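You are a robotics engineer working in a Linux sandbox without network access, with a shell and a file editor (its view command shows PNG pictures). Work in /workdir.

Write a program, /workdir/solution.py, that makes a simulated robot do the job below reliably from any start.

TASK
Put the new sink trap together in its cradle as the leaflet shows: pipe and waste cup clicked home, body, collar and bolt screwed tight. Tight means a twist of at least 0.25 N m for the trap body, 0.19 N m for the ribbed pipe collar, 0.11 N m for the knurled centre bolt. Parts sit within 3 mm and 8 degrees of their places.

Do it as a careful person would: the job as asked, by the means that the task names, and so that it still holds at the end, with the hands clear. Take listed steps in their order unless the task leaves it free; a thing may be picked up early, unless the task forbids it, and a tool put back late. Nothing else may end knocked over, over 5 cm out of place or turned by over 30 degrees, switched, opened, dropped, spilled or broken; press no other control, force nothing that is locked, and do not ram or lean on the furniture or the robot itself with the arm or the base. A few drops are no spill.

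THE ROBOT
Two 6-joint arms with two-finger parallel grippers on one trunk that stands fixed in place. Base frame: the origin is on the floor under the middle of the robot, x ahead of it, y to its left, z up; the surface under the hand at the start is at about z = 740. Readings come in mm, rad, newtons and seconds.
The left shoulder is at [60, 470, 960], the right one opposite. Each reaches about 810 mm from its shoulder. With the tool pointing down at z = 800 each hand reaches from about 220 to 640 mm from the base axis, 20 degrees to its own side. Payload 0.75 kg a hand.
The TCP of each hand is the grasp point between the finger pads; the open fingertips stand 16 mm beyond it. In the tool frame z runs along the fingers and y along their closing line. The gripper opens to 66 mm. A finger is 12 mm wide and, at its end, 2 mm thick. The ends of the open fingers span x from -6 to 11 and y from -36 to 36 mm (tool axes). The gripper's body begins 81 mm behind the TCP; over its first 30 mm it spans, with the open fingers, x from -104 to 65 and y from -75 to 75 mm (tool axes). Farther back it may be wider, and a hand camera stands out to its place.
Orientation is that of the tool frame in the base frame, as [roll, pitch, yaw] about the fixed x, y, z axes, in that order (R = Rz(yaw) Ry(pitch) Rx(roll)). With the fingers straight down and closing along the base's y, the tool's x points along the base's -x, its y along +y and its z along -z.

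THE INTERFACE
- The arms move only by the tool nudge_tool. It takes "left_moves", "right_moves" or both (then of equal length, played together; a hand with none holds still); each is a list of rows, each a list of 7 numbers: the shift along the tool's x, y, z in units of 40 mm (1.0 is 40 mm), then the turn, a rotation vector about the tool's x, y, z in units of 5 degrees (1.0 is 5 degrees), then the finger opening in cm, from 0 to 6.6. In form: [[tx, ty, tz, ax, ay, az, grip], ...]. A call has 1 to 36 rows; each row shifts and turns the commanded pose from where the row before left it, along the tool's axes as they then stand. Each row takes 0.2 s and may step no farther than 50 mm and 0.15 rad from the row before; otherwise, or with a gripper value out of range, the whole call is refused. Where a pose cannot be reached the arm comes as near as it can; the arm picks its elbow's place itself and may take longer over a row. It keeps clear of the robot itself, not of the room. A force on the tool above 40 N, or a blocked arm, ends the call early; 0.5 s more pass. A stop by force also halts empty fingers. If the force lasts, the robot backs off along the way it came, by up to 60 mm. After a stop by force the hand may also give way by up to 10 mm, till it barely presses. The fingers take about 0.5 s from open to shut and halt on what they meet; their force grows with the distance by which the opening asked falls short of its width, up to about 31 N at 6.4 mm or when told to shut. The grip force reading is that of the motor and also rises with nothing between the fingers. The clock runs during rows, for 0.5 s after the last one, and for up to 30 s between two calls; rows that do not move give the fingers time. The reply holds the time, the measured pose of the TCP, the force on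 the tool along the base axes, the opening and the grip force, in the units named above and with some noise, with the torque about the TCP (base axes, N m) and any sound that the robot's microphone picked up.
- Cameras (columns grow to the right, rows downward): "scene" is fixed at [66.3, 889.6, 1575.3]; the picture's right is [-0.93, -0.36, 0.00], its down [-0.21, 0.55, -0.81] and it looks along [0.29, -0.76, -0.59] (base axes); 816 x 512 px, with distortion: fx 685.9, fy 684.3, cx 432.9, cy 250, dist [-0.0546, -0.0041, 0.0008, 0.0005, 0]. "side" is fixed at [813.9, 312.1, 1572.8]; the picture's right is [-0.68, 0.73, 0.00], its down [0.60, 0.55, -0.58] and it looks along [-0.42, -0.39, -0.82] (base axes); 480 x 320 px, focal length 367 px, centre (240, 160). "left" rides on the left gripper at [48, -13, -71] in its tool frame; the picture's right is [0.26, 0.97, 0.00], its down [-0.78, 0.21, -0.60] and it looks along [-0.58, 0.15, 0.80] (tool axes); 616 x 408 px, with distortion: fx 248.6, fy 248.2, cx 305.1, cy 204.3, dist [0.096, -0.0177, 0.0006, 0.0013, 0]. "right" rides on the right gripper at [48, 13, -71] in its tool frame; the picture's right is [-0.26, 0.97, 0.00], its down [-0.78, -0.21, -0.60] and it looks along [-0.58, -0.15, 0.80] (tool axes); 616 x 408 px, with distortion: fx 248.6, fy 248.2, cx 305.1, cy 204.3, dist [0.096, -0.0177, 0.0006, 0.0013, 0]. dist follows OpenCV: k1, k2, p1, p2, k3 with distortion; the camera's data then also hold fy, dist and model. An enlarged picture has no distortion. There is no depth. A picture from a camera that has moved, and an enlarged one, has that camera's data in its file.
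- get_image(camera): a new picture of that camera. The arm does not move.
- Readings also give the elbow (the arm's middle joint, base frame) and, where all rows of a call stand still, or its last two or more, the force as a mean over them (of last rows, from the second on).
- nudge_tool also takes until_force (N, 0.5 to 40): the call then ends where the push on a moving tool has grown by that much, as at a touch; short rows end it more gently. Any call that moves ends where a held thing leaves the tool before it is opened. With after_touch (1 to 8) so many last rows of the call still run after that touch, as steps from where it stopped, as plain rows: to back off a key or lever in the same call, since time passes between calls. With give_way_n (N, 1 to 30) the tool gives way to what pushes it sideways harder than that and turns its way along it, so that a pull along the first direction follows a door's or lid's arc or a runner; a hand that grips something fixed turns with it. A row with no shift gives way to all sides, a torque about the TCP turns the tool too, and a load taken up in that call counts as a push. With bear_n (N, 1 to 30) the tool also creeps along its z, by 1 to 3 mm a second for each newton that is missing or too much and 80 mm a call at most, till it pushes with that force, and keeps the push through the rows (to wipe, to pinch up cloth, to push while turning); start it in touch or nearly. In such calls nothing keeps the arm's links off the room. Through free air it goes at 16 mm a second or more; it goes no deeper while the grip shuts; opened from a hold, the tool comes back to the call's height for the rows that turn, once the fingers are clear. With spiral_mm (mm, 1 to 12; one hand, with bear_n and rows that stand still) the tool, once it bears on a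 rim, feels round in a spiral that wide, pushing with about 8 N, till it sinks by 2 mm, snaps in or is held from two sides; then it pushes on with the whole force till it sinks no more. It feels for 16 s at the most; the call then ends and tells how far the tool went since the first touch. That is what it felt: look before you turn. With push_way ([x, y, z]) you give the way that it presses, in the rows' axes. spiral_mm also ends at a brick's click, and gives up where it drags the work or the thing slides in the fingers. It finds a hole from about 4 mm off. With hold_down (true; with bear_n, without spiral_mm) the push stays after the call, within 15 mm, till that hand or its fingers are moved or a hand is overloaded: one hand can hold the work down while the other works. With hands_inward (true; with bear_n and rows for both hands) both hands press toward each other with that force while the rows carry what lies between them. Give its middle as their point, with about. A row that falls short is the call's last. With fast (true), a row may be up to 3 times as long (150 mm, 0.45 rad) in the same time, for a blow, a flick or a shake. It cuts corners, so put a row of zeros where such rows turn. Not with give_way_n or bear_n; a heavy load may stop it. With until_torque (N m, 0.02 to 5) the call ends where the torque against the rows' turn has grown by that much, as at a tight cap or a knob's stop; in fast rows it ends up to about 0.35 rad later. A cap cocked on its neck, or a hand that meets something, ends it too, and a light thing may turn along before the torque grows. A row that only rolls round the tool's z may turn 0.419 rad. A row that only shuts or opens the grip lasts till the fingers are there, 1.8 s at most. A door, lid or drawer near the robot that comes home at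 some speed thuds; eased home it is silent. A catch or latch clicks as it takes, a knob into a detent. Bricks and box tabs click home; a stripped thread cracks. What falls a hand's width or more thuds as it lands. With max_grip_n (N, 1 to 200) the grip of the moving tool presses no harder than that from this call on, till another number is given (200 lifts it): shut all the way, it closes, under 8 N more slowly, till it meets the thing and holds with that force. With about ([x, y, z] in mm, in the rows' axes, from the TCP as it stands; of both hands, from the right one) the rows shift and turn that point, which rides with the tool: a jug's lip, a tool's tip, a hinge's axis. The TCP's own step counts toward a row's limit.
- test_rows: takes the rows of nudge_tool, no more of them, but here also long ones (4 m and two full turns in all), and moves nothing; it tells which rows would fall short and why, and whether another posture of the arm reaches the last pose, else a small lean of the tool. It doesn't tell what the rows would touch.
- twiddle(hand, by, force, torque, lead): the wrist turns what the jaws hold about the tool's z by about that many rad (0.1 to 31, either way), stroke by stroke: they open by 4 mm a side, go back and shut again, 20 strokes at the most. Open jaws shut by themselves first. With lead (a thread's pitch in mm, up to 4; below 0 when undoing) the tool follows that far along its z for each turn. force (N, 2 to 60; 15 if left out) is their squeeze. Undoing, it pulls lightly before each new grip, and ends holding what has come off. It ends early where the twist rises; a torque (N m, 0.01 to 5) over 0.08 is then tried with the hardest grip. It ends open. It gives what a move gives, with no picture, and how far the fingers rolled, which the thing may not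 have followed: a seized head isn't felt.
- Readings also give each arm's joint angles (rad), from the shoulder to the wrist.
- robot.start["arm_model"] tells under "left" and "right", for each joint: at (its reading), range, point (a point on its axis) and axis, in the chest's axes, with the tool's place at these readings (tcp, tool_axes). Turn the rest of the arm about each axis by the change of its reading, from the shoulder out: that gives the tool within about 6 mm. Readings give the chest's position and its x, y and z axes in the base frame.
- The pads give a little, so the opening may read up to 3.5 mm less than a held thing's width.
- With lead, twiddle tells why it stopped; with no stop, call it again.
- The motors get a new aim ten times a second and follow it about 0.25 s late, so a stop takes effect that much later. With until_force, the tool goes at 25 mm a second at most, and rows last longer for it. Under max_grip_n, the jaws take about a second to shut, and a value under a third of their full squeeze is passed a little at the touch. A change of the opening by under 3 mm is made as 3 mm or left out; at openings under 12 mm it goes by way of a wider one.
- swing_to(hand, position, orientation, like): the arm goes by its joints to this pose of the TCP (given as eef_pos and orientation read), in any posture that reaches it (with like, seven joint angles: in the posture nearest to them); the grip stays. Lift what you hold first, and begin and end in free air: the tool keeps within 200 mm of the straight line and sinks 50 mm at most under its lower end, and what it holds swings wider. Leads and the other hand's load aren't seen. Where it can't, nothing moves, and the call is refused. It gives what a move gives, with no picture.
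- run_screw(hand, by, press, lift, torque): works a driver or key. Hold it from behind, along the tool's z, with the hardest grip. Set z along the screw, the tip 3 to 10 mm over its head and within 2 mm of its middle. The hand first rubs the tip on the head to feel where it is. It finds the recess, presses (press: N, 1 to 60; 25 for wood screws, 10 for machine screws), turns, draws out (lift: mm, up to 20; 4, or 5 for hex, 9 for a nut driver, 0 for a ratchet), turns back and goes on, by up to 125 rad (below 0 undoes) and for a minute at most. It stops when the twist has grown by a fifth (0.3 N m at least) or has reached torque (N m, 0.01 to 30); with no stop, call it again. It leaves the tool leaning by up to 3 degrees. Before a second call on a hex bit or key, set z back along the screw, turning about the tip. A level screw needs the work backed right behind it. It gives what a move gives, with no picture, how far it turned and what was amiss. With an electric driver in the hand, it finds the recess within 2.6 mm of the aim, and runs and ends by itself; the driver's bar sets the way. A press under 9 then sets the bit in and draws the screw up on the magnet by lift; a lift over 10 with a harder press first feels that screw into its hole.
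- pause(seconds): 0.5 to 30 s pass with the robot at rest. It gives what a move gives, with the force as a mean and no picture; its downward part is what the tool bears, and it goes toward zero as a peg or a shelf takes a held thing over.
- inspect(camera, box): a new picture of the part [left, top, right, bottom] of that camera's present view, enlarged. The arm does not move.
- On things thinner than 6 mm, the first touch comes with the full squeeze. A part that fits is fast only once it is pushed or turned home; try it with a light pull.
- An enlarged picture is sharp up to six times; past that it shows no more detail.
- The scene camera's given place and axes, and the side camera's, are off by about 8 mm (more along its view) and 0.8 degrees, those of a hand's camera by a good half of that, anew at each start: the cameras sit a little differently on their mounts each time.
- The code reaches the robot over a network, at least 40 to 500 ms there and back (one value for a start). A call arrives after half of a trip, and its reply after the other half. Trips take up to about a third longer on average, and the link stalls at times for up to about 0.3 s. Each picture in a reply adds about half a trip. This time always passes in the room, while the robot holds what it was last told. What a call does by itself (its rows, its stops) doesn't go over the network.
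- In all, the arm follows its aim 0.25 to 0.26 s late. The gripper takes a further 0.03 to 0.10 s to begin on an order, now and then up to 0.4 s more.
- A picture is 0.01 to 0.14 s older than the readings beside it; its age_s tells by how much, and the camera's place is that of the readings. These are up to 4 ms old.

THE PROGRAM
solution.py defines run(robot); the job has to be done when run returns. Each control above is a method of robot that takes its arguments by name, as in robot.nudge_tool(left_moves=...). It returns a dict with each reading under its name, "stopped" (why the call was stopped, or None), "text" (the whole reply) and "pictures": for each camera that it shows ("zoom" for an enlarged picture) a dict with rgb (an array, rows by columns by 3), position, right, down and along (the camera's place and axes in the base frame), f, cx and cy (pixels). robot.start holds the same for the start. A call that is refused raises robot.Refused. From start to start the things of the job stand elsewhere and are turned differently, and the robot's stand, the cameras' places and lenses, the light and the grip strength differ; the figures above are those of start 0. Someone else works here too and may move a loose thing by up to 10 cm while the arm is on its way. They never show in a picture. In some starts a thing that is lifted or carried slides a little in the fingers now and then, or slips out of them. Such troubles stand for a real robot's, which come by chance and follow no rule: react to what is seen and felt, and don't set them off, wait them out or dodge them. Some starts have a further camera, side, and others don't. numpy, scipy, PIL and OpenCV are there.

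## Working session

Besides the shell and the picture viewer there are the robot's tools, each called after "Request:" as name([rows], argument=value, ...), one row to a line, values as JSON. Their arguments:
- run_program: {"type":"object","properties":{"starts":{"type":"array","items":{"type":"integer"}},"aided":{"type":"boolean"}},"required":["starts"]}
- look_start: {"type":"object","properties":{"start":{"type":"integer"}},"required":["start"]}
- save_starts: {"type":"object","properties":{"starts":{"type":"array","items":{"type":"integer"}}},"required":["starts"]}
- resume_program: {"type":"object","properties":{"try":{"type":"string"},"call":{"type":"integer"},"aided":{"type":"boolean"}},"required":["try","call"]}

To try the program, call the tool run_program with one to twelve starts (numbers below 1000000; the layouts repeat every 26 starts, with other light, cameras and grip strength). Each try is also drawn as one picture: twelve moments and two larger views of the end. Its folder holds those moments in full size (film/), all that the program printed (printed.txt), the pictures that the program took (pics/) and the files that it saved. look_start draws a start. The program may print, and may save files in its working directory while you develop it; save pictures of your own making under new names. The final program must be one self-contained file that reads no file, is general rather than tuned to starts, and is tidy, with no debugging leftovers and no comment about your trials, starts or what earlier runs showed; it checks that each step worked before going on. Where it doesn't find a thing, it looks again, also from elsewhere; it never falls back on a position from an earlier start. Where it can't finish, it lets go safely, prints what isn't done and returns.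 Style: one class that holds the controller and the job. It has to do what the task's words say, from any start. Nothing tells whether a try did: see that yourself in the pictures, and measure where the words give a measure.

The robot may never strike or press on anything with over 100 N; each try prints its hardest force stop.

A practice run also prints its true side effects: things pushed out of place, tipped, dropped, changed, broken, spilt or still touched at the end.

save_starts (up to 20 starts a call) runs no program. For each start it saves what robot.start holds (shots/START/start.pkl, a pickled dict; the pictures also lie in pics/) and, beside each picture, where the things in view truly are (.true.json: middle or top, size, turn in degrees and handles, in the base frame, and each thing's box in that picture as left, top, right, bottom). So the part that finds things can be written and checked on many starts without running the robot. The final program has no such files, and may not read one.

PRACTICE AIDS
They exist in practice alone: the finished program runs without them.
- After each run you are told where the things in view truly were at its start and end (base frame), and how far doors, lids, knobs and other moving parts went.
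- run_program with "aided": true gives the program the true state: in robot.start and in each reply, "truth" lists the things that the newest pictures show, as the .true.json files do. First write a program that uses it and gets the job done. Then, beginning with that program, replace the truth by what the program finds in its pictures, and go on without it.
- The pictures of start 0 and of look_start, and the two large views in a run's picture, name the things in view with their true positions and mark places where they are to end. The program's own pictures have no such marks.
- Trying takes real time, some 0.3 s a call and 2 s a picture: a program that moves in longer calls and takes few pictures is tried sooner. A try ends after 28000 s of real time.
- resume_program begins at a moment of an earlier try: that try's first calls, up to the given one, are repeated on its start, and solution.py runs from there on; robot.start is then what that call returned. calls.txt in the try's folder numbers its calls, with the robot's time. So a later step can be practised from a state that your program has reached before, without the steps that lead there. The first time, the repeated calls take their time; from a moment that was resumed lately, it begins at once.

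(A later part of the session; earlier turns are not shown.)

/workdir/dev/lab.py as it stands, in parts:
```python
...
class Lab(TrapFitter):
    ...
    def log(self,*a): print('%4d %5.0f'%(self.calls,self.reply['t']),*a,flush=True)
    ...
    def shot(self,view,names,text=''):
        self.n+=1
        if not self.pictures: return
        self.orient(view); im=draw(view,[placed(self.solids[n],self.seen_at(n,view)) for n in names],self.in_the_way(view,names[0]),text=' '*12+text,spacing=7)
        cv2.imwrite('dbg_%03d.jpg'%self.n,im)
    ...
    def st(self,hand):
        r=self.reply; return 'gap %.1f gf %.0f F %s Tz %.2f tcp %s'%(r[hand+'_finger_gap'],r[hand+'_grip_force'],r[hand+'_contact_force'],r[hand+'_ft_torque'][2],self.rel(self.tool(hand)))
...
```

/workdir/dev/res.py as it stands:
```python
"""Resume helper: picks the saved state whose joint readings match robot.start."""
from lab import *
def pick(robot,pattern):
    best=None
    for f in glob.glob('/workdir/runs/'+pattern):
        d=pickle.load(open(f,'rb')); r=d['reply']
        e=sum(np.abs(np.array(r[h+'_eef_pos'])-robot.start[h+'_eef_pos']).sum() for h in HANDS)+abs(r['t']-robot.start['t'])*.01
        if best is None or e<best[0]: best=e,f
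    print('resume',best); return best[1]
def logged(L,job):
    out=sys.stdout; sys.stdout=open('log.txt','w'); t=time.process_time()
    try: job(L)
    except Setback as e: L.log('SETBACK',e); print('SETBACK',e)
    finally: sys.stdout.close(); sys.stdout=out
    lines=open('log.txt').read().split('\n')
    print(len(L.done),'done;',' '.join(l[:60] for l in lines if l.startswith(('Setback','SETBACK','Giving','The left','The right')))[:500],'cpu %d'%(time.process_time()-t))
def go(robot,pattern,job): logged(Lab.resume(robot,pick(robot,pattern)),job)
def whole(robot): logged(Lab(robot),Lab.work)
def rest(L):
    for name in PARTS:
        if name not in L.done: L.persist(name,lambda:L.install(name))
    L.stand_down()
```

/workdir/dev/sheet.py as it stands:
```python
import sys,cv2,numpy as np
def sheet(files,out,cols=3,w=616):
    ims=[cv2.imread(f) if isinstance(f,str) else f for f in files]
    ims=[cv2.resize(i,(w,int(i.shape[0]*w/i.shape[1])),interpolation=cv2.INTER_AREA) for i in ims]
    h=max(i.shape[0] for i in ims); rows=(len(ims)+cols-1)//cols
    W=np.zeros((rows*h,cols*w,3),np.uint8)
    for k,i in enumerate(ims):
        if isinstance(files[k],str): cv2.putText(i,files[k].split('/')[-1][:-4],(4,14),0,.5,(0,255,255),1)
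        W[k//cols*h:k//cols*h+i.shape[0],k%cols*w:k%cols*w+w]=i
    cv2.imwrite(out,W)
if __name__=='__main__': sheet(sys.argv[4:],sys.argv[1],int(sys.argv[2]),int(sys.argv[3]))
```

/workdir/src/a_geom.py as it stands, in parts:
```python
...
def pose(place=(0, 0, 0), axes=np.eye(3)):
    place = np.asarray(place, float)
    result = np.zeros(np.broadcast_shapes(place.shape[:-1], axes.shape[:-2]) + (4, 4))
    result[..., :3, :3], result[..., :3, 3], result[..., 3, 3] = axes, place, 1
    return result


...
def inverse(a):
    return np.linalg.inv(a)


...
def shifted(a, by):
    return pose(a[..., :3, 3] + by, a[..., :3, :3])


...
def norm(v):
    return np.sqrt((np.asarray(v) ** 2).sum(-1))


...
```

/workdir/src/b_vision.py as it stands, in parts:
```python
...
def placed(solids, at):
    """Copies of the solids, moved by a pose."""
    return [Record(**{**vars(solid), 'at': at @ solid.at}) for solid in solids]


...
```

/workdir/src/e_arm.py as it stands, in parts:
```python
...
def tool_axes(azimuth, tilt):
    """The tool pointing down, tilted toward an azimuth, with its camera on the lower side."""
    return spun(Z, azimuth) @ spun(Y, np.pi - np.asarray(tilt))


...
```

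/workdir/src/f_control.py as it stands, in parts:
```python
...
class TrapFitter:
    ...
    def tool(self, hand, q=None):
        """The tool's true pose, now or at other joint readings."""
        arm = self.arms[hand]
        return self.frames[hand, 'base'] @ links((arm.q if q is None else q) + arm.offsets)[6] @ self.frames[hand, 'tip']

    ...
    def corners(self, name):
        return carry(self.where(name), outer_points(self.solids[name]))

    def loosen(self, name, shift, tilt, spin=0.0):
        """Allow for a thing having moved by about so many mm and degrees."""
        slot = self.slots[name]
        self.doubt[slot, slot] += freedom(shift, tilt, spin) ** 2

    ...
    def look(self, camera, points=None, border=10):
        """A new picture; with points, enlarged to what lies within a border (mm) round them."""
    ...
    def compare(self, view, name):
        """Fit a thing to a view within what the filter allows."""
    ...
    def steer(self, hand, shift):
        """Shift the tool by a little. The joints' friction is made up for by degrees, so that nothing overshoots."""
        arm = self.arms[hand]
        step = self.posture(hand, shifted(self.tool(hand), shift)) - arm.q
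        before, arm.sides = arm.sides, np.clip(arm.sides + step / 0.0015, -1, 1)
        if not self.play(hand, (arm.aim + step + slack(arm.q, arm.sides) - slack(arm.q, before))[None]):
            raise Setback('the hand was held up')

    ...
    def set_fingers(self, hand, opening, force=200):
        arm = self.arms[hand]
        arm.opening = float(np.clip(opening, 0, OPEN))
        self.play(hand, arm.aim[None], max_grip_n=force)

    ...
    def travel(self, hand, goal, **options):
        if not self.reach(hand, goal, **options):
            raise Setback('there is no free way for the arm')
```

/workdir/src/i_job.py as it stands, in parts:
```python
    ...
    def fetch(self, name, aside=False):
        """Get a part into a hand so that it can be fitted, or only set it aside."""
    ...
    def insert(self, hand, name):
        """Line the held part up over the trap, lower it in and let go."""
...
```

Request:
run_program(starts=[104,105,107,121])

```text
start 104: the program ran to its end; ended at 1427 s after 927 calls; force stops 0; side effects: none; picture: runs/061_start104/film.png
truly, at the start (base frame, mm): red bowl seal middle [400.0, 135.0, 761.0], turned -90.0 degrees; blue pipe washer middle [535.0, 155.0, 762.0], turned -90.0 degrees; black waste gasket middle [395.0, -180.0, 761.0], turned -90.0 degrees; waste flange middle [432.0, -384.0, 752.0], turned 83.0 degrees; domed stopper middle [621.0, -272.0, 761.0], turned 25.0 degrees; trap body middle [351.0, 256.0, 790.0], turned 91.0 degrees; tail pipe middle [581.0, 76.0, 797.0], turned -137.0 degrees; ribbed pipe collar middle [489.0, -90.0, 761.0], turned -108.0 degrees; waste cup middle [511.0, 87.0, 773.0], turned -76.0 degrees; knurled centre bolt middle [635.0, 23.0, 770.0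], turned -77.0 degrees; teal trap board middle [480.0, -5.0, 755.0], turned -90.0 degrees; trap bowl middle [525.0, -5.0, 778.0], turned -90.0 degrees
truly, at the end (base frame, mm): red bowl seal middle [525.0, -5.0, 792.0], turned -28.0 degrees; blue pipe washer middle [529.0, -2.0, 917.0], turned -128.0 degrees; black waste gasket middle [395.0, -180.0, 761.0], turned -90.0 degrees; waste flange middle [432.0, -384.0, 752.0], turned 82.0 degrees; domed stopper middle [621.0, -272.0, 761.0], turned 25.0 degrees; trap body middle [525.0, -19.0, 834.0], turned -92.0 degrees; tail pipe middle [525.0, -4.0, 872.0], turned -142.0 degrees; ribbed pipe collar middle [489.0, -90.0, 761.0], turned -108.0 degrees; waste cup middle [511.0, 87.0, 773.0], turned -77.0 degrees; knurled centre bolt middle [635.0, 23.0, 770.0], turned -77.0 degrees
3 done; Setback: the washer is not on the trap. Setback: the washer is not to be found. Setback: the washer is not to be found. Setback: the washer is not to be found. Setback: the washer is not to be found. Setback: the washer is not to be found. Setback: the washer is not to be found. Setback: the washer is not to be found. Giving up: the washer could not be dealt with. cpu 347

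start 105: the program ran to its end; ended at 1080 s after 586 calls; force stops 0; side effects: none; picture: runs/061_start105/film.png
truly, at the start (base frame, mm): red bowl seal middle [400.0, 185.0, 761.0], turned -90.0 degrees; blue pipe washer middle [535.0, 205.0, 762.0], turned -90.0 degrees; black waste gasket middle [395.0, -130.0, 761.0], turned -90.0 degrees; waste flange middle [453.0, -319.0, 756.0], turned -138.0 degrees; domed stopper middle [584.0, -226.0, 761.0], turned 141.0 degrees; trap body middle [512.0, 308.0, 790.0], turned 124.0 degrees; tail pipe middle [621.0, 219.0, 797.0], turned 36.0 degrees; ribbed pipe collar middle [492.0, -49.0, 761.0], turned -54.0 degrees; waste cup middle [339.0, -9.0, 773.0], turned 148.0 degrees; knurled centre bolt middle [604.0, -26.0, 770.0], turned 41.0 degrees; trap bowl middle [525.0, 45.0, 778.0], turned -90.0 degrees; teal trap board middle [480.0, 45.0, 755.0], turned -90.0 degrees; leaflet middle [775.0, -37.0, 873.0], turned -90.0 degrees
truly, at the end (base frame, mm): red bowl seal middle [424.0, 93.0, 792.0], turned -121.0 degrees; blue pipe washer middle [535.0, 205.0, 762.0], turned -90.0 degrees; black waste gasket middle [395.0, -130.0, 761.0], turned -90.0 degrees; waste flange middle [453.0, -320.0, 756.0], turned -138.0 degrees; domed stopper middle [584.0, -226.0, 761.0], turned 141.0 degrees; trap body middle [410.0, 92.0, 843.0], turned -174.0 degrees; tail pipe middle [621.0, 219.0, 797.0], turned 36.0 degrees; ribbed pipe collar middle [492.0, -49.0, 761.0], turned -54.0 degrees; waste cup middle [339.0, -9.0, 773.0], turned 148.0 degrees; knurled centre bolt middle [604.0, -26.0, 770.0], turned 41.0 degrees; trap bowl middle [425.0, 93.0, 778.0], turned -178.0 degrees
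1 done; Setback: the body does not go in. Setback: the body does not go in. Setback: the body does not go in. Setback: the body does not go in. Setback: the body is not to be found. Setback: the body is not to be found. Setback: the body is not to be found. Setback: the body is not to be found. Giving up: the body could not be dealt with. cpu 371

start 107: the program ran to its end; ended at 1502 s after 871 calls; force stops 0; side effects: none; picture: runs/061_start107/film.png
truly, at the start (base frame, mm): red bowl seal middle [400.0, 135.0, 761.0], turned -90.0 degrees; blue pipe washer middle [535.0, 155.0, 762.0], turned -90.0 degrees; black waste gasket middle [395.0, -180.0, 761.0], turned -90.0 degrees; waste flange middle [511.0, -244.0, 757.0], turned -7.0 degrees; domed stopper middle [593.0, -302.0, 761.0], turned 28.0 degrees; trap body middle [463.0, 331.0, 790.0], turned 76.0 degrees; tail pipe middle [564.0, 322.0, 797.0], turned -147.0 degrees; ribbed pipe collar middle [306.0, -230.0, 759.0], turned 129.0 degrees; waste cup middle [418.0, -274.0, 773.0], turned 117.0 degrees; knurled centre bolt middle [616.0, -15.0, 770.0], turned 104.0 degrees; teal trap board middle [480.0, -5.0, 755.0], turned -90.0 degrees; trap bowl middle [525.0, -5.0, 778.0], turned -90.0 degrees
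truly, at the end (base frame, mm): red bowl seal middle [525.0, -5.0, 792.0], turned -144.0 degrees; blue pipe washer middle [523.0, -7.0, 917.0], turned -134.0 degrees; black waste gasket middle [395.0, -180.0, 761.0], turned -90.0 degrees; waste flange middle [511.0, -244.0, 757.0], turned -7.0 degrees; domed stopper middle [593.0, -302.0, 761.0], turned 28.0 degrees; trap body middle [525.0, -19.0, 834.0], turned -90.0 degrees; tail pipe middle [525.0, -5.0, 872.0], turned -131.0 degrees; ribbed pipe collar middle [305.0, -230.0, 759.0], turned 129.0 degrees; waste cup middle [418.0, -274.0, 773.0], turned 117.0 degrees; knurled centre bolt middle [616.0, -15.0, 770.0], turned 104.0 degrees
3 done; Setback: the washer is not on the trap. Setback: the washer is not to be found. Setback: the washer is not to be found. Setback: the washer is not to be found. Setback: the washer is not to be found. Setback: the washer is not to be found. Setback: the washer is not to be found. Setback: the washer is not to be found. Giving up: the washer could not be dealt with. cpu 327

start 121: the program ran to its end; ended at 1606 s after 907 calls; force stops 0; side effects: none; picture: runs/061_start121/film.png
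truly, at the start (base frame, mm): red bowl seal middle [350.0, -15.0, 761.0], turned -90.0 degrees; blue pipe washer middle [485.0, 5.0, 762.0], turned -90.0 degrees; black waste gasket middle [345.0, -330.0, 761.0], turned -90.0 degrees; waste flange middle [391.0, -536.0, 751.0], turned -40.0 degrees; domed stopper middle [516.0, -331.0, 761.0], turned 34.0 degrees; trap body middle [434.0, 182.0, 790.0], turned 9.0 degrees; tail pipe middle [554.0, -33.0, 797.0], turned -23.0 degrees; ribbed pipe collar middle [386.0, -94.0, 761.0], turned 176.0 degrees; waste cup middle [284.0, 79.0, 773.0], turned -78.0 degrees; knurled centre bolt middle [557.0, -102.0, 770.0], turned -109.0 degrees; trap bowl middle [475.0, -155.0, 778.0], turned -90.0 degrees; teal trap board middle [430.0, -155.0, 755.0], turned -90.0 degrees; leaflet middle [716.0, -167.0, 873.0], turned -92.0 degrees
truly, at the end (base frame, mm): red bowl seal middle [476.0, -156.0, 792.0], turned -46.0 degrees; blue pipe washer middle [474.0, -156.0, 877.0], turned -88.0 degrees; black waste gasket middle [474.0, -155.0, 948.0], turned 131.0 degrees; waste flange middle [474.0, -156.0, 945.0], turned -7.0 degrees; domed stopper middle [475.0, -155.0, 966.0], turned 57.0 degrees; trap body middle [475.0, -170.0, 834.0], turned -90.0 degrees; tail pipe middle [475.0, -155.0, 872.0], turned -79.0 degrees; ribbed pipe collar middle [475.0, -155.0, 874.0], turned -155.0 degrees; waste cup middle [475.0, -155.0, 925.0], turned 167.0 degrees; knurled centre bolt middle [475.0, -155.0, 947.0], turned -23.0 degrees; teal trap board middle [430.0, -155.0, 755.0], turned -90.0 degrees; trap bowl middle [475.0, -155.0, 778.0], turned -91.0 degrees
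10 done; Setback: the seal did not come up. Setback: the body is not where it was. cpu 123
```

```bash
cd /workdir/runs; for s in 104 107; do echo "## $s"; sed -n '/===== washer/,/RECOVER/p' 061_start$s/log.txt | head -24 | grep -v "see trap" | cut -c1-190; done; echo "## 105"; sed -n '/===== body/,$p' 061_start105/log.txt | grep -v "see board" | head -64 | cut -c1-190
```

```text
## 104
 282   461 ===== washer
 282   461 plan washer (False,) {} left 3.2 t35
 284   470   see washer left 0.67 n168 st1.0 at [  9.9 159.2   9.2] tilt [-0.4  0.1]  #108
 286   472   see washer left 0.68 n158 st0.6 at [  9.9 159.2   9.3] tilt [-0.4  0.1]  #109
 289   475   settle True 1.2/-1.1 0.3/-2.4 [ 0.2  0.3 -0. ] 0.4deg
 290   476   shut left washer gap 1.9 gf 33 F [2.5, -1.7, 0.3] Tz 0.00 tcp [  7.4 177.7  30.5]
 292   478   see washer left 0.74 n134 st0.6 at [  8.4 157.6  38.6] tilt [-0.9 -0.8]  #110
 296   495   see washer left 0.75 n136 st0.5 at [  1.9   3.9 189.1] tilt [-0.2 -1.1]  #112
 297   495   see washer right 0.87 n124 st3.9 at [  1.7   4.5 189.6] tilt [ 0.1 -1.2]  #114
 299   498   see washer right 0.88 n131 st0.9 at [ -2.8  -1.6 180.5] tilt [0.3 0.1]  #116
 306   504   lower gate 0.0: 2.7/14.6 2.2/12.2 1.2/5.5 1.8/4.2 2.1/3.0 1.9/2.9 0.6/3.0 -> 0.9/2.6 F [6.5, -5.8, 2.7] gap 1.9
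 306   504   open left washer at [  0.6  -1.2 168.5] gap 1.9 gf 33 F [6.5, -5.8, 2.7] Tz 0.02 tcp [ 11.   14.8 190.2]
 311   508   see washer right 0.71 n106 st0.1 at [ -0.8  -0.8 163.8] tilt [15.  11.5]  #119
 311   508   see washer left 0.84 n131 st2.7 at [ -0.3  -0.4 163.7] tilt [14.6 11.4]  #120
 311   508 tamp washer [163.79   0.08   0.33]
 314   513   see washer left 0.87 n131 st0.5 at [ -0.3  -0.4 163.7] tilt [14.6 11.3]  #122
 327   525   lower gate 45.8: 1.4/54.0 1.7/46.8 0.9/50.1 1.0/46.8 0.2/45.5 0.1/45.6 0.7/46.1 0.3/44.7 0.4/44.4 0.6/42.2 0.8/37.0 1.5/36.6 -> 3.6/36.8 F [3.5, -3.7, 7.6] gap 32.9
## 107
 245   437 ===== washer
 245   437 plan washer (False,) {} left 3.1 t35
 247   444   see washer left 0.68 n168 st0.5 at [ 10.8 159.1   9.1] tilt [-0.3 -0. ]  #100
 249   447   see washer left 0.73 n157 st1.1 at [ 10.7 159.1   9.2] tilt [-0.4 -0. ]  #101
 250   449   settle True  [-0.8 -0.6  0.1] 0.5deg
 251   450   shut left washer gap 1.8 gf 33 F [-4.3, 2.4, 2.7] Tz 0.04 tcp [  8.8 139.4  30.2]
 253   452   see washer left 0.78 n110 st1.5 at [ 11.1 158.3  35.5] tilt [-0.2  0.5]  #102
 256   460   see washer left 0.83 n112 st0.6 at [ -1.5  -1.1 192.3] tilt [0.7 0.4]  #104
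 257   460   see washer right 0.87 n92 st9.4 at [ -2.7  -0.3 193.3] tilt [1.2 0.7]  #106
 259   463   see washer right 0.87 n95 st1.4 at [ -1.1  -0.8 178.2] tilt [ 0.3 -0.1]  #108
 270   474   lower gate 0.0: 0.6/12.2 0.3/10.1 0.1/6.9 0.4/2.8 0.7/2.0 0.6/-0.0 0.2/0.8 0.1/0.8 0.2/0.8 0.0/0.8 0.4/0.7 -> 0.4/0.5 F [-1.8, 1.6, 1.3] gap 1.8
 270   474   open left washer at [ -0.7  -1.7 166.6] gap 1.8 gf 33 F [-1.8, 1.6, 1.3] Tz 0.01 tcp [-16.4 -12.2 188.3]
 275   479   see washer right 0.87 n153 st11.9 at [ -0.6  -1.  163.7] tilt [-17.4 -19.6]  #111
 275   479   see washer left 0.83 n136 st5.6 at [ -1.1  -1.5 163.8] tilt [-17.4 -19.9]  #112
Setback: the washer is not on the trap.
 275   479 RECOVER washer
 365   636 ===== washer
Setback: the washer is not to be found.
 365   636 RECOVER washer
## 105
  55   104 ===== body
  55   104 plan body (False,) {} left 3.1 t25
  57   113   see body left 0.54 n370 st0.5 at [ -4.8 250.8   0.2] tilt [0.3 0.2] yaw 124.6 #56
  59   116   see body left 0.49 n371 st1.3 at [ -4.7 251.    0.1] tilt [0.2 0.1] yaw 124.7 #57
  61   118   settle True 1.5/-1.0 [-0.1 -0.4 -1. ] 0.4deg
  62   120   shut left body gap 39.7 gf 33 F [-4.5, 0.3, 4.1] Tz 0.00 tcp [ -3.8 250.8  79.8]
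  64   122   see body left 0.54 n338 st0.2 at [ -3.6 251.3  29.7] tilt [-0.5  0.1] yaw 123.9 #58
  68   134   MISS trap left 0.00 n0 st0.0 at [-0.1 -0.3 -0. ] tilt [-0.1  0.1] yaw 0.3 #59
  68   134   see body left 0.49 n339 st0.8 at [-0.9  0.8 75.9] tilt [ 0.5 -0.1] yaw -81.3 #60
  69   134   see trap right 0.72 n373 st0.8 at [ 0.1 -0.4 -0. ] tilt [0.  0.1] yaw 0.3 #61
  69   134   see body right 0.74 n379 st1.2 at [-0.7  0.8 76.2] tilt [ 0.4 -0.2] yaw -81.3 #62
  71   137   see trap right 0.73 n310 st0.4 at [ 0.1 -0.3 -0. ] tilt [0.1 0.1] yaw 0.3 #63
  71   137   see body right 0.74 n374 st0.4 at [ 0.7 -0.5 66.6] tilt [-0. -0.] yaw -81.4 #64
  84   150   lower gate 3.0: 0.7/13.6 1.3/6.9 0.2/6.4 1.0/6.1 2.3/2.2 0.7/4.9 0.3/5.1 1.6/5.8 0.9/2.8 0.8/6.8 0.7/4.6 0.8/4.0 0.7/4.4 -> 0.6/4.7 F [-0.2, 0.2, -3.3] gap 39.7
  85   150   MISS trap right 0.18 n173 st1.6 at [ 0.1 -0.4 -0. ] tilt [0.1 0.2] yaw 0.3 #65
  85   150   see trap right 0.58 n177 st12.8 at [ 0.2 -0.3  0. ] tilt [-0.2  0.3] yaw 0.3 #66
  85   150   see body right 0.71 n376 st0.5 at [ -6.3 -10.8  57.7] tilt [0.1 0.1] yaw -81.7 #67
  87   153   MISS trap left 0.09 n31 st0.1 at [ 0.1 -0.3  0. ] tilt [-0.2  0.3] yaw 0.3 #68
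  87   153   see body left 0.49 n340 st0.1 at [ -6.5 -10.9  77.7] tilt [0.3 0.6] yaw -81.9 #69
  88   153   MISS trap right 0.06 n375 st1.2 at [ 0.1 -0.3  0. ] tilt [-0.2  0.3] yaw 0.3 #70
  88   153   MISS trap right 0.22 n381 st10.2 at [ 0.1 -0.3  0. ] tilt [-0.2  0.3] yaw 0.3 #71
  88   153   see body right 0.74 n380 st3.8 at [ -6.5 -10.9  78.2] tilt [0.2 0.6] yaw -81.9 #72
  90   157   MISS trap right 0.20 n376 st1.0 at [ 0.1 -0.3  0. ] tilt [-0.2  0.3] yaw 0.3 #73
  90   157   MISS trap right 0.20 n376 st0.8 at [ 0.1 -0.3  0. ] tilt [-0.2  0.3] yaw 0.3 #74
  90   157   see body right 0.74 n376 st0.8 at [-0.6 -3.5 73.1] tilt [-0.6  0.5] yaw -81.9 #75
  93   160   lower gate 3.0: 3.6/20.1 2.6/20.3 2.5/20.7 -> 2.0/20.8 F [3.2, -6.8, 5.1] gap 39.7
  94   160   MISS trap right 0.20 n377 st1.5 at [ 0.1 -0.3  0. ] tilt [-0.2  0.3] yaw 0.3 #76
  94   160   MISS trap right 0.19 n377 st1.2 at [ 0.1 -0.3  0. ] tilt [-0.2  0.3] yaw 0.3 #77
  94   160   see body right 0.74 n377 st0.8 at [-0.1 -1.8 73.4] tilt [-1.2  0.9] yaw -82.1 #78
  96   163   MISS trap left 0.00 n0 st0.0 at [ 0.1 -0.3  0. ] tilt [-0.2  0.3] yaw 0.3 #79
  96   163   see body left 0.47 n336 st0.2 at [ 0.4  2.4 88.5] tilt [-0.3  0.7] yaw -81.7 #80
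  97   163   MISS trap right 0.06 n379 st0.6 at [ 0.1 -0.3  0. ] tilt [-0.2  0.3] yaw 0.3 #81
  97   163   MISS trap right 0.06 n380 st0.5 at [ 0.1 -0.3  0. ] tilt [-0.2  0.3] yaw 0.3 #82
  97   163   see body right 0.75 n389 st1.5 at [ 0.4  2.4 88.8] tilt [-0.5  0.7] yaw -81.6 #83
  99   167   MISS trap right 0.20 n376 st0.5 at [ 0.1 -0.3  0. ] tilt [-0.2  0.3] yaw 0.3 #84
  99   167   MISS trap right 0.20 n376 st0.5 at [ 0.1 -0.3  0. ] tilt [-0.2  0.3] yaw 0.3 #85
  99   167   see body right 0.74 n374 st4.4 at [ 0.3 -1.9 73.1] tilt [-0.8  0. ] yaw -82.6 #86
 102   170   lower gate 3.0: 1.9/20.1 2.3/20.3 1.9/20.3 -> 1.5/20.2 F [5.0, -6.2, 4.5] gap 39.7
 103   170   MISS trap right 0.21 n378 st2.7 at [ 0.1 -0.3  0. ] tilt [-0.2  0.3] yaw 0.3 #87
 103   170   MISS trap right 0.21 n378 st2.6 at [ 0.1 -0.3  0. ] tilt [-0.2  0.3] yaw 0.3 #88
 103   170   see body right 0.75 n377 st2.0 at [ 0.  -0.8 73.3] tilt [-0.7  0.9] yaw -82.6 #89
 105   174   MISS trap left 0.00 n0 st0.0 at [ 0.1 -0.3  0. ] tilt [-0.2  0.3] yaw 0.3 #90
 105   174   see body left 0.49 n334 st1.3 at [-2.2  0.2 85.1] tilt [1.6 1.1] yaw -82.3 #91
 106   174   MISS trap right 0.14 n381 st4.2 at [ 0.1 -0.3  0. ] tilt [-0.2  0.3] yaw 0.3 #92
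 106   174   MISS trap right 0.14 n381 st3.6 at [ 0.1 -0.3  0. ] tilt [-0.2  0.3] yaw 0.3 #93
 106   174   see body right 0.72 n390 st4.2 at [-1.7  0.1 85.2] tilt [1.2 1.1] yaw -82.3 #94
 108   177   MISS trap right 0.21 n377 st0.5 at [ 0.1 -0.3 -0. ] tilt [-0.1  0.4] yaw 0.3 #95
 108   177   MISS trap right 0.21 n377 st0.4 at [ 0.1 -0.3 -0. ] tilt [-0.1  0.4] yaw 0.3 #96
 108   177   see body right 0.71 n377 st13.4 at [ 2.4 -1.  72.7] tilt [-0.9 -0.1] yaw -82.4 #97
 111   181   lower gate 3.0: 2.7/19.7 2.2/20.2 1.8/20.2 -> 1.7/20.2 F [5.1, -4.3, 4.6] gap 39.7
 112   181   MISS trap right 0.23 n376 st4.1 at [ 0.1 -0.3 -0. ] tilt [-0.2  0.4] yaw 0.3 #98
 112   181   MISS trap right 0.23 n376 st4.1 at [ 0.1 -0.3 -0. ] tilt [-0.2  0.4] yaw 0.3 #99
 112   181   see body right 0.73 n374 st3.3 at [ 0.6  0.1 73.1] tilt [-0.8  0.3] yaw -82.1 #100
Setback: the body does not go in.
 113   184 RECOVER body
 114   184   see body left 0.45 n330 st0.5 at [-4.2  1.5 86.7] tilt [1.5 0.4] yaw -81.6 #101
 114   184 ===== body
 117   188   MISS trap left 0.00 n0 st0.0 at [ 0.1 -0.3  0. ] tilt [-0.2  0.4] yaw 0.3 #102
 117   188   see body left 0.51 n330 st0.4 at [ 0.8  2.5 78.6] tilt [-1.1  0.3] yaw -81.9 #103
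 118   188   MISS trap right 0.22 n365 st5.2 at [ 0.1 -0.3  0. ] tilt [-0.2  0.4] yaw 0.3 #104
 118   188   MISS trap right 0.22 n365 st4.7 at [ 0.1 -0.3  0. ] tilt [-0.2  0.4] yaw 0.3 #105
 118   188   see body right 0.67 n370 st0.7 at [ 1.   2.5 78.5] tilt [-1.1  0.2] yaw -81.8 #106
 120   191   MISS trap right 0.22 n379 st4.5 at [ 0.1 -0.3 -0. ] tilt [-0.2  0.4] yaw 0.3 #107
 120   191   MISS trap right 0.22 n379 st4.7 at [ 0.1 -0.3 -0. ] tilt [-0.2  0.4] yaw 0.3 #108
```

```bash
cd /workdir/runs; python ../dev/sheet.py /tmp/s.jpg 4 400 061_start105/dbg_0{63,65,67,71}.jpg 061_start104/dbg_{116,119,120}.jpg $(ls 061_start104/dbg_12[3-6].jpg | tail -1) 061_start107/dbg_{104,108,111,112}.jpg; sed -n '/^ 327/,/RECOVER/p' 061_start104/log.txt | cut -c1-170
```

```text
 327   525   lower gate 45.8: 1.4/54.0 1.7/46.8 0.9/50.1 1.0/46.8 0.2/45.5 0.1/45.6 0.7/46.1 0.3/44.7 0.4/44.4 0.6/42.2 0.8/37.0 1.5/36.6 -> 3.6/36.8 F [3.5, -3.7, 7.6] g
 330   529   see trap right 0.50 n332 st1.1 at [-0.6 -0.8 -0.1] tilt [ 0.1 -0. ] yaw -0.2 #123
 331   529   see trap left 0.66 n157 st0.7 at [-0.6 -0.8 -0.1] tilt [0. 0.] yaw -0.2 #124
 331   529   MISS washer right 0.38 n133 st0.7 at [  0.9  -0.1 165.8] tilt [-3.5  2.6]  #125
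 331   529   MISS washer left 0.06 n133 st0.8 at [  0.9  -0.1 165.8] tilt [-3.5  2.6]  #126
Setback: the washer is not on the trap.
 331   529 RECOVER washer
```

View /tmp/s.jpg

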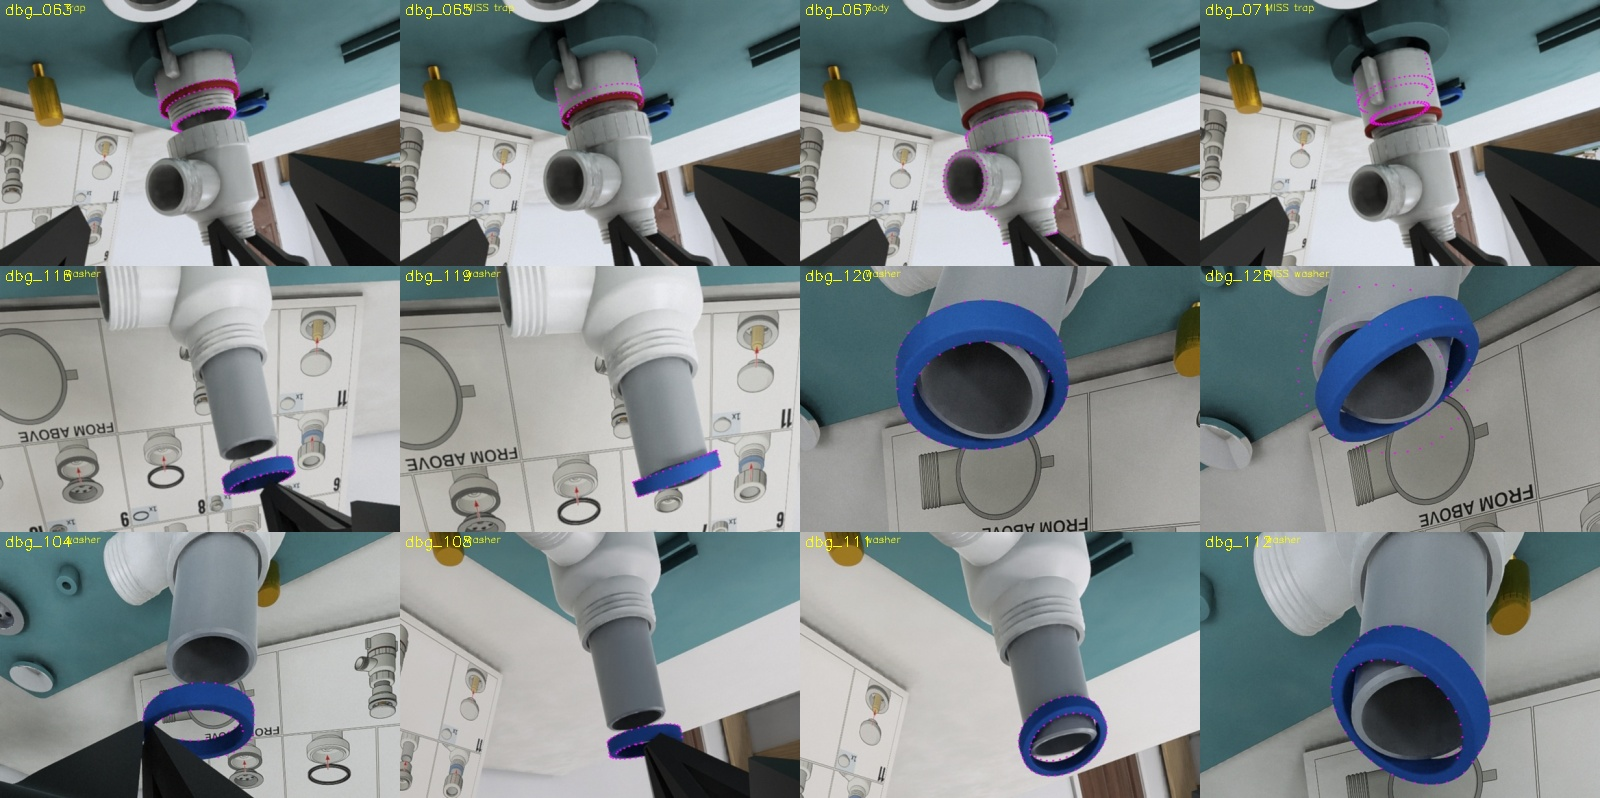

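```bash
cd /workdir/runs; for s in 104 107 121; do echo "## $s"; grep "lower\|settle\|=====\|Setback\|tamp\|join\|press\|ASIDE" 061_start$s/log.txt | awk '!/RECOVER/' | uniq | cut -c12-175 | sed 's/ F \[.*//' | awk '/not to be found/{exit} {print}' ; done | grep -v "settle True  \[" | head -120
```

```text
## 104
===== seal
  settle True 1.6/0.7 1.2/0.0 2.3/-2.7 [0.  0.1 1. ] 0.1deg
  lower gate 0.0: 0.6/9.2 0.7/6.2 1.3/4.1 0.9/1.3 1.0/1.1 0.8/1.1 1.5/-1.7 1.2/-1.9 2.3/2.6 -> 0.5/0.1
join seal [39.93  0.49  0.  ]
===== body
  settle True 1.0/1.7 [0.2 0.2 0. ] 0.3deg
  lower gate 3.0: 0.8/12.2 0.6/8.8 1.1/5.4 1.4/3.1 1.2/1.5 0.7/1.5 1.6/1.8 -> 1.2/0.3
  lower gate 99.0: 0.6/0.7 0.6/0.9 -> 0.7/-0.0
join body [43.3   0.21  0.01]
===== pipe
  lower gate 6.0: 1.6/15.8 1.5/12.4 0.9/9.7 1.2/5.7 1.3/5.2 0.7/8.1 2.0/8.9 0.7/7.5 1.0/7.7 0.8/7.5 0.6/7.3 1.1/3.7 0.8/4.0 0.4/3.5 0.6/3.7 -> 0.7/-0.3
  lower gate 99.0: 0.3/6.6 0.9/6.8 0.3/3.1 -> 1.5/-2.0
  settle True 3.2/1.7 1.7/0.3 [-0.7  0.1  0.2] 0.3deg
  press True 16 N gap 30.7 gf 33
join pipe [74.03  0.39  0.  ]
===== washer
  settle True 1.2/-1.1 0.3/-2.4 [ 0.2  0.3 -0. ] 0.4deg
  lower gate 0.0: 2.7/14.6 2.2/12.2 1.2/5.5 1.8/4.2 2.1/3.0 1.9/2.9 0.6/3.0 -> 0.9/2.6
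tamp washer [163.79   0.08   0.33]
  lower gate 45.8: 1.4/54.0 1.7/46.8 0.9/50.1 1.0/46.8 0.2/45.5 0.1/45.6 0.7/46.1 0.3/44.7 0.4/44.4 0.6/42.2 0.8/37.0 1.5/36.6 -> 3.6/36.8
e washer is not on the trap.
===== washer
## 107
===== seal
  lower gate 0.0: 0.9/5.0 0.6/2.7 1.4/-1.7 1.0/1.2 0.6/1.1 1.0/-0.1 0.9/-1.6 1.5/-1.3 1.5/4.1 -> 0.5/0.3
join seal [40.    0.16  0.  ]
===== body
  lower gate 3.0: 1.1/7.1 0.1/6.3 1.4/6.7 0.3/4.1 0.5/3.0 0.8/3.2 -> 0.9/0.1
  lower gate 99.0:  -> 0.3/0.1
join body [43.82  0.23  0.01]
===== pipe
  lower gate 6.0: 1.6/17.6 1.5/12.2 0.8/8.7 0.5/9.4 1.0/8.7 0.5/4.9 1.0/2.9 1.2/3.5 0.6/3.0 0.3/1.1 -> 1.0/-0.5
  lower gate 99.0: 0.9/6.6 0.7/0.8 -> 0.6/0.5
  press True 10 N gap 30.6 gf 32
join pipe [73.99  0.34  0.01]
===== washer
  lower gate 0.0: 0.6/12.2 0.3/10.1 0.1/6.9 0.4/2.8 0.7/2.0 0.6/-0.0 0.2/0.8 0.1/0.8 0.2/0.8 0.0/0.8 0.4/0.7 -> 0.4/0.5
e washer is not on the trap.
===== washer
## 121
===== seal
  settle True 1.7/-0.2 1.2/-0.2 1.1/-0.5 1.2/-0.5 1.1/0.8 [0.6 0.1 0.9] 0.3deg
e seal did not come up.
===== seal
  settle True 1.5/0.7 [-0.8  0.2  0.2] 0.1deg
  lower gate 0.0: 1.0/5.4 1.3/1.7 1.6/1.1 -> 0.3/-0.3
join seal [39.93  0.32  0.  ]
===== body
e body is not where it was.
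===== body
  lower gate 3.0: 1.7/10.1 0.9/7.0 1.2/4.9 0.2/4.2 0.3/3.0 0.6/1.7 1.4/1.4 -> 0.3/-0.5
  lower gate 99.0:  -> 0.5/-0.2
  settle True 0.8/-1.1 0.8/-1.2 [0.4 0.3 0.1] 0.2deg
join body [43.55  1.88  0.02]
===== pipe
  lower gate 6.0: 1.2/12.8 0.7/9.2 0.9/8.5 0.7/7.0 0.4/6.9 0.1/5.7 1.0/4.6 0.9/3.1 1.0/0.6 0.4/0.8 1.3/0.9 -> 0.9/-1.1
  lower gate 99.0: 1.4/5.9 0.4/4.1 -> 1.1/0.4
  press True 10 N gap 30.4 gf 29
join pipe [73.73  0.19  0.  ]
===== washer
  lower gate 0.0: 1.8/10.2 0.4/7.9 0.8/4.6 0.7/2.8 0.8/1.9 0.6/1.6 0.8/1.5 1.1/0.2 0.6/-1.1 0.7/-1.0 1.6/0.3 -> 0.7/-0.1
join washer [124.28   0.84   0.  ]
===== collar
  settle True 2.4/-1.6 [-0.1 -1.1 -0.3] 0.5deg
  lower gate 6.0: 2.0/14.3 0.6/11.9 0.4/9.9 0.4/8.9 0.4/7.4 0.7/7.0 0.4/6.9 0.6/4.6 0.9/1.3 -> 0.6/-1.0
  lower gate 99.0: 0.6/21.8 0.8/18.2 0.9/15.3 0.2/11.0 0.1/8.1 0.2/3.6 -> 0.4/0.6
  settle False 2.0/0.4 2.1/0.1 1.5/0.8 0.6/1.4 0.5/-3.5 1.4/-1.3 0.6/1.1 0.8/1.3 1.6/-1.1 [ 0.7 -0.6  2.5] 0.6deg
join collar [112.56   0.21   0.  ]
===== cup
  settle True 2.6/0.1 [-0.4  0.  -0.6] 0.3deg
  lower gate 6.0: 1.9/12.6 1.4/9.7 0.7/9.2 0.3/7.1 0.8/6.0 1.0/4.3 0.6/3.7 1.1/2.9 -> 0.2/-0.5
  lower gate 99.0: 0.6/5.3 0.3/2.5 0.3/0.6 -> 0.0/0.1
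  settle True 1.3/-0.1 1.1/-1.4 [-0.1  0.5 -0.9] 0.4deg
  press True 12 N gap 56.5 gf 29
join cup [150.77   0.37   0.  ]
===== gasket
  lower gate 0.0: 0.1/3.7 0.4/2.3 0.5/1.8 -> 0.1/0.4
join gasket [195.16   0.06   0.01]
===== flange
  lower gate 6.0: 0.9/14.8 0.6/12.4 0.7/8.1 0.4/7.7 0.7/4.7 1.6/3.6 1.8/3.4 1.3/3.0 1.3/3.0 -> 1.6/3.2
  lower gate 99.0: 1.3/3.6 1.4/1.7 0.4/2.1 0.6/2.0 2.7/1.2 3.1/0.7 1.7/0.9 1.3/0.8 -> 1.5/0.7
join flange [187.36   0.82   0.02]
===== bolt
  settle True 2.2/0.7 [-0.1  0.6 -0.2] 0.3deg
  lower gate 6.0: 1.0/15.0 0.6/13.6 0.3/11.1 0.5/6.5 0.2/5.5 0.6/3.1 0.3/2.6 -> 0.5/-0.1
  lower gate 99.0:  -> 0.6/-0.1
  settle True 1.2/2.3 [-0.4  1.   0.1] 0.2deg
  press True 0 N gap 16.4 gf 29
  settle True 1.9/0.6 1.3/1.7 [ 0.1 -0.5  0.5] 0.2deg
  settle True 0.9/-0.2 [-0.1  0.5  0.1] 0.3deg
  press True 0 N gap 16.2 gf 29
join bolt [176.89   0.18   0.  ]
===== stopper
  settle True 1.0/1.1 1.1/-0.7 1.7/-0.8 1.6/-0.2 [ 0.3  0.1 -0.3] 0.2deg
  lower gate 6.0: 0.9/14.2 0.8/12.2 0.7/9.5 0.1/7.9 0.3/7.7 0.3/7.3 0.4/7.0 0.5/2.4 0.2/1.4 0.5/1.0 0.4/0.7 -> 0.8/-0.5
  lower gate 99.0: 0.7/2.9 0.6/2.8 -> 1.2/-2.4
join stopper [204.62   0.77   0.01]
```

```bash
cd /workdir; ls -t dev | tr '\n' ' '; echo; ls runs | tr '\n' ' ' | cut -c1-1500; echo; ls runs/*/*.npy runs/*/*.npz 2>/dev/null | head; du -sh runs; df -h /workdir | tail -1
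```

```text
__pycache__ fake.py lab.py t_fake.py res.py t_profile.py ed.py t.py plot.py t_rec.py t_plan.py t_scan.py common.py state_flange1.pkl state_flange0.pkl state_gasket1.pkl state_gasket0.pkl state_cup2.pkl state_cup1.pkl state_cup0.pkl state_collar2.pkl state_collar1.pkl state_collar0.pkl state_washer1.pkl state_washer0.pkl state_washer2.pkl state_pipe2.pkl state_pipe1.pkl state_pipe0.pkl state_body4.pkl state_body3.pkl state_body2.pkl state_body1.pkl state_body0.pkl t_k.py state_seal4.pkl state_seal3.pkl state_seal2.pkl last.sh state_seal1.pkl state_seal0.pkl t_kin4.py t_kin3.py t_kin2.py t_kin1.py kin_5.pkl kin_15.pkl kin_10.pkl kin_1.pkl t_kin0.py t_parts.py shapes0.py t_finger.py bundle.py sheet.py kin.py 
003_start0 004_start2 005_start0 006_start0 007_start0 008_start1 008_start10 008_start15 008_start5 009_start0 009_start15 010_start0 010_start15 010_start31 011_start0 011_start15 012_start0 013_start0 014_start0 015_start0 016_start0 017_start0 018_start0 019_start0 020_start0 021_start0 022_start0 023_start0 024_start0 025_start0 026_start0 027_start0 028_start0 028_start1 028_start5 029_start0 029_start5 030_start0 031_start0 032_start0 033_start0 034_start0 035_start0 036_start0 037_start0 038_start0 039_start0 040_start0 041_start0 042_start0 042_start6 043_start0 043_start6 044_start0 044_start1 044_start11 044_start12 044_start2 044_start23 044_start3 044_start4 044_start6 044_start7 044_start8 044_start9 045_start0 045_start11 045_start17 045_start23 045_start4 045_start6 045_start8 045_start9 046_start1 046_start10 046_start2 046_start7 047_start1 047_start7 048_start1 048_start7 049_start1 049_start7 050_start1 050_start10 050_start2 050_start7 051_start10 052_start10 053_start10 054_start10 055_start10 056_start10 057_start10 058_start10 059_start10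 060_start10 061_start104 061_start105 061_start107 061_start121 

3.9G	runs
/dev/vda        252G  8.7G   73G  11% /
```

```bash
cd /workdir; cat > solution.py <<'EOF'
import sys; sys.path.insert(0,'/workdir/dev')
from res import *
def job(L):
    h='left'; name='washer'
    def measure(tag):
        v=L.look(h,L.corners(name)); out=[]
        for k in (0.85,0.88,0.91,0.94,0.97,1.0):
            L.solids[name]=placed(SHAPES[name],inverse(L.frames[name])@np.diag((1,k,1,1))@L.frames[name]); L.loosen(name,.7,2); f=L.compare(v,name); out.append('%.2f'%f.score)
        L.log(tag,L.st(h),out); L.solids[name]=SHAPES[name]; L.shot(v,[name],tag)
    L.fetch(name)
    measure('full')
    for f in (12,8,5,3,2,1.2):
        L.set_fingers(h,0,f); L.robot.pause(seconds=1); measure('f%g'%f)
    L.set_fingers(h,0,3)
    # servo data
    data=[]; old=L.play
    def play(hand,aims,**o):
        a=L.arms[hand]; rec=dict(hand=hand,aim0=a.aim.copy(),q0=a.q.copy(),t0=L.reply['t'],aims=np.array(aims),sides=a.sides.copy()); r=old(hand,aims,**o); rec.update(q1=a.q.copy(),t1=L.reply['t']); data.append(rec); return r
    L.play=play; rng=np.random.default_rng(1)
    for hand,az,tilt,pos in (('left',-.7,.6,(500,60,1010)),('left',-.7,.4,(480,160,880)),('right',.7,.6,(500,-60,1010)),('right',.5,.4,(400,-260,880))):
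        g=pose(pos)@tool_axes(az,tilt); L.travel(hand,g,rest=2)
        for k in range(8):
            goal=shifted(g,rng.normal(size=3)*2.5)
            for j in range(6):
                miss=goal[:3,3]-L.tool(hand)[:3,3]; L.steer(hand,.7*miss/max(1,norm(miss)/3))
    pickle.dump(data,open('servo.pkl','wb'))
def run(robot): go(robot,'061_start107/at_0245_washer.pkl',job)
EOF
```

```text
(no output)
```

Request:
resume_program(try="061_start107", call=245)

```text
start 107: the program ran to its end; ended at 679 s after 224 calls; force stops 0; side effects: trap washer is still touched; picture: runs/062_start107/film.png
truly, at the start (base frame, mm): red bowl seal middle [400.0, 135.0, 761.0], turned -90.0 degrees; blue pipe washer middle [535.0, 155.0, 762.0], turned -90.0 degrees; black waste gasket middle [395.0, -180.0, 761.0], turned -90.0 degrees; waste flange middle [511.0, -244.0, 757.0], turned -7.0 degrees; domed stopper middle [593.0, -302.0, 761.0], turned 28.0 degrees; trap body middle [463.0, 331.0, 790.0], turned 76.0 degrees; tail pipe middle [564.0, 322.0, 797.0], turned -147.0 degrees; ribbed pipe collar middle [306.0, -230.0, 759.0], turned 129.0 degrees; waste cup middle [418.0, -274.0, 773.0], turned 117.0 degrees; knurled centre bolt middle [616.0, -15.0, 770.0], turned 104.0 degrees; teal trap board middle [480.0, -5.0, 755.0], turned -90.0 degrees; trap bowl middle [525.0, -5.0, 778.0], turned -90.0 degrees
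truly, at the end (base frame, mm): red bowl seal middle [525.0, -5.0, 792.0], turned -144.0 degrees; blue pipe washer middle [493.0, 178.0, 869.0], turned -120.0 degrees; black waste gasket middle [395.0, -180.0, 761.0], turned -90.0 degrees; waste flange middle [511.0, -244.0, 757.0], turned -7.0 degrees; domed stopper middle [593.0, -302.0, 761.0], turned 28.0 degrees; trap body middle [525.0, -20.0, 834.0], turned -91.0 degrees; tail pipe middle [525.0, -5.0, 872.0], turned -132.0 degrees; ribbed pipe collar middle [305.0, -230.0, 759.0], turned 129.0 degrees; waste cup middle [418.0, -274.0, 773.0], turned 117.0 degrees; knurled centre bolt middle [616.0, -15.0, 770.0], turned 104.0 degrees; trap bowl middle [525.0, -5.0, 778.0], turned -92.0 degrees; teal trap board middle [480.0, -5.0, 755.0], turned -90.0 degrees; leaflet middle [815.0, -17.0, 873.0], turned -102.0 degrees
resume (np.float64(0.5090000000000112), '/workdir/runs/061_start107/at_0245_washer.pkl')
3 done;  cpu 8
```

```bash
cd /workdir/runs/062_start107; cut -c1-200 log.txt; python ../../dev/sheet.py /tmp/s.jpg 4 400 $(ls dbg_*.jpg | tail -8)
```

```text
 245   437 plan washer (False,) {} left 3.1 t35
 247   444   see washer left 0.69 n168 st1.0 at [ 10.8 159.1   9.2] tilt [-0.3  0. ]  #100
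 249   447   see washer left 0.74 n158 st0.3 at [ 10.8 159.2   9.2] tilt [-0.3 -0. ]  #101
 250   449   settle True  [-0.8  0.3 -0.5] 0.3deg
 251   450   shut left washer gap 2.1 gf 33 F [-3.2, 2.1, 0.9] Tz 0.08 tcp [  8.1 140.8  29.9]
 253   452   see washer left 0.78 n104 st0.5 at [ 10.3 159.8  36.6] tilt [0.5 0. ]  #102
 254   452 full gap 2.1 gf 33 F [0.4, -0.2, -1.8] Tz -0.07 tcp [  8.  141.4  58.2] ['0.81', '0.59', '0.46', '0.40', '0.32', '0.31']
 256   454 f12 gap 2.3 gf 14 F [2.5, -3.1, -2.4] Tz 0.07 tcp [  8.8 140.9  59.8] ['0.68', '0.83', '0.64', '0.48', '0.43', '0.39']
 258   458 f8 gap 2.8 gf 8 F [1.8, -1.7, -1.8] Tz -0.04 tcp [ 10.  141.3  62.1] ['0.56', '0.68', '0.84', '0.65', '0.57', '0.45']
 260   463 f5 gap 3.0 gf 6 F [0.5, -0.9, -1.0] Tz -0.08 tcp [ 10.4 140.5  63.3] ['0.55', '0.63', '0.84', '0.72', '0.61', '0.46']
 262   467 f3 gap 3.0 gf 4 F [1.3, -1.9, -1.9] Tz 0.01 tcp [ 10.6 140.3  64.9] ['0.47', '0.56', '0.68', '0.87', '0.69', '0.61']
 264   470 f2 gap 3.0 gf 4 F [0.4, -2.0, -0.6] Tz 0.01 tcp [ 11.  140.5  65.9] ['0.46', '0.55', '0.67', '0.87', '0.70', '0.61']
 266   474 f1.2 gap 3.2 gf 3 F [1.5, -0.4, -0.8] Tz 0.05 tcp [ 10.6 139.9  66.5] ['0.46', '0.54', '0.61', '0.85', '0.76', '0.62']
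```

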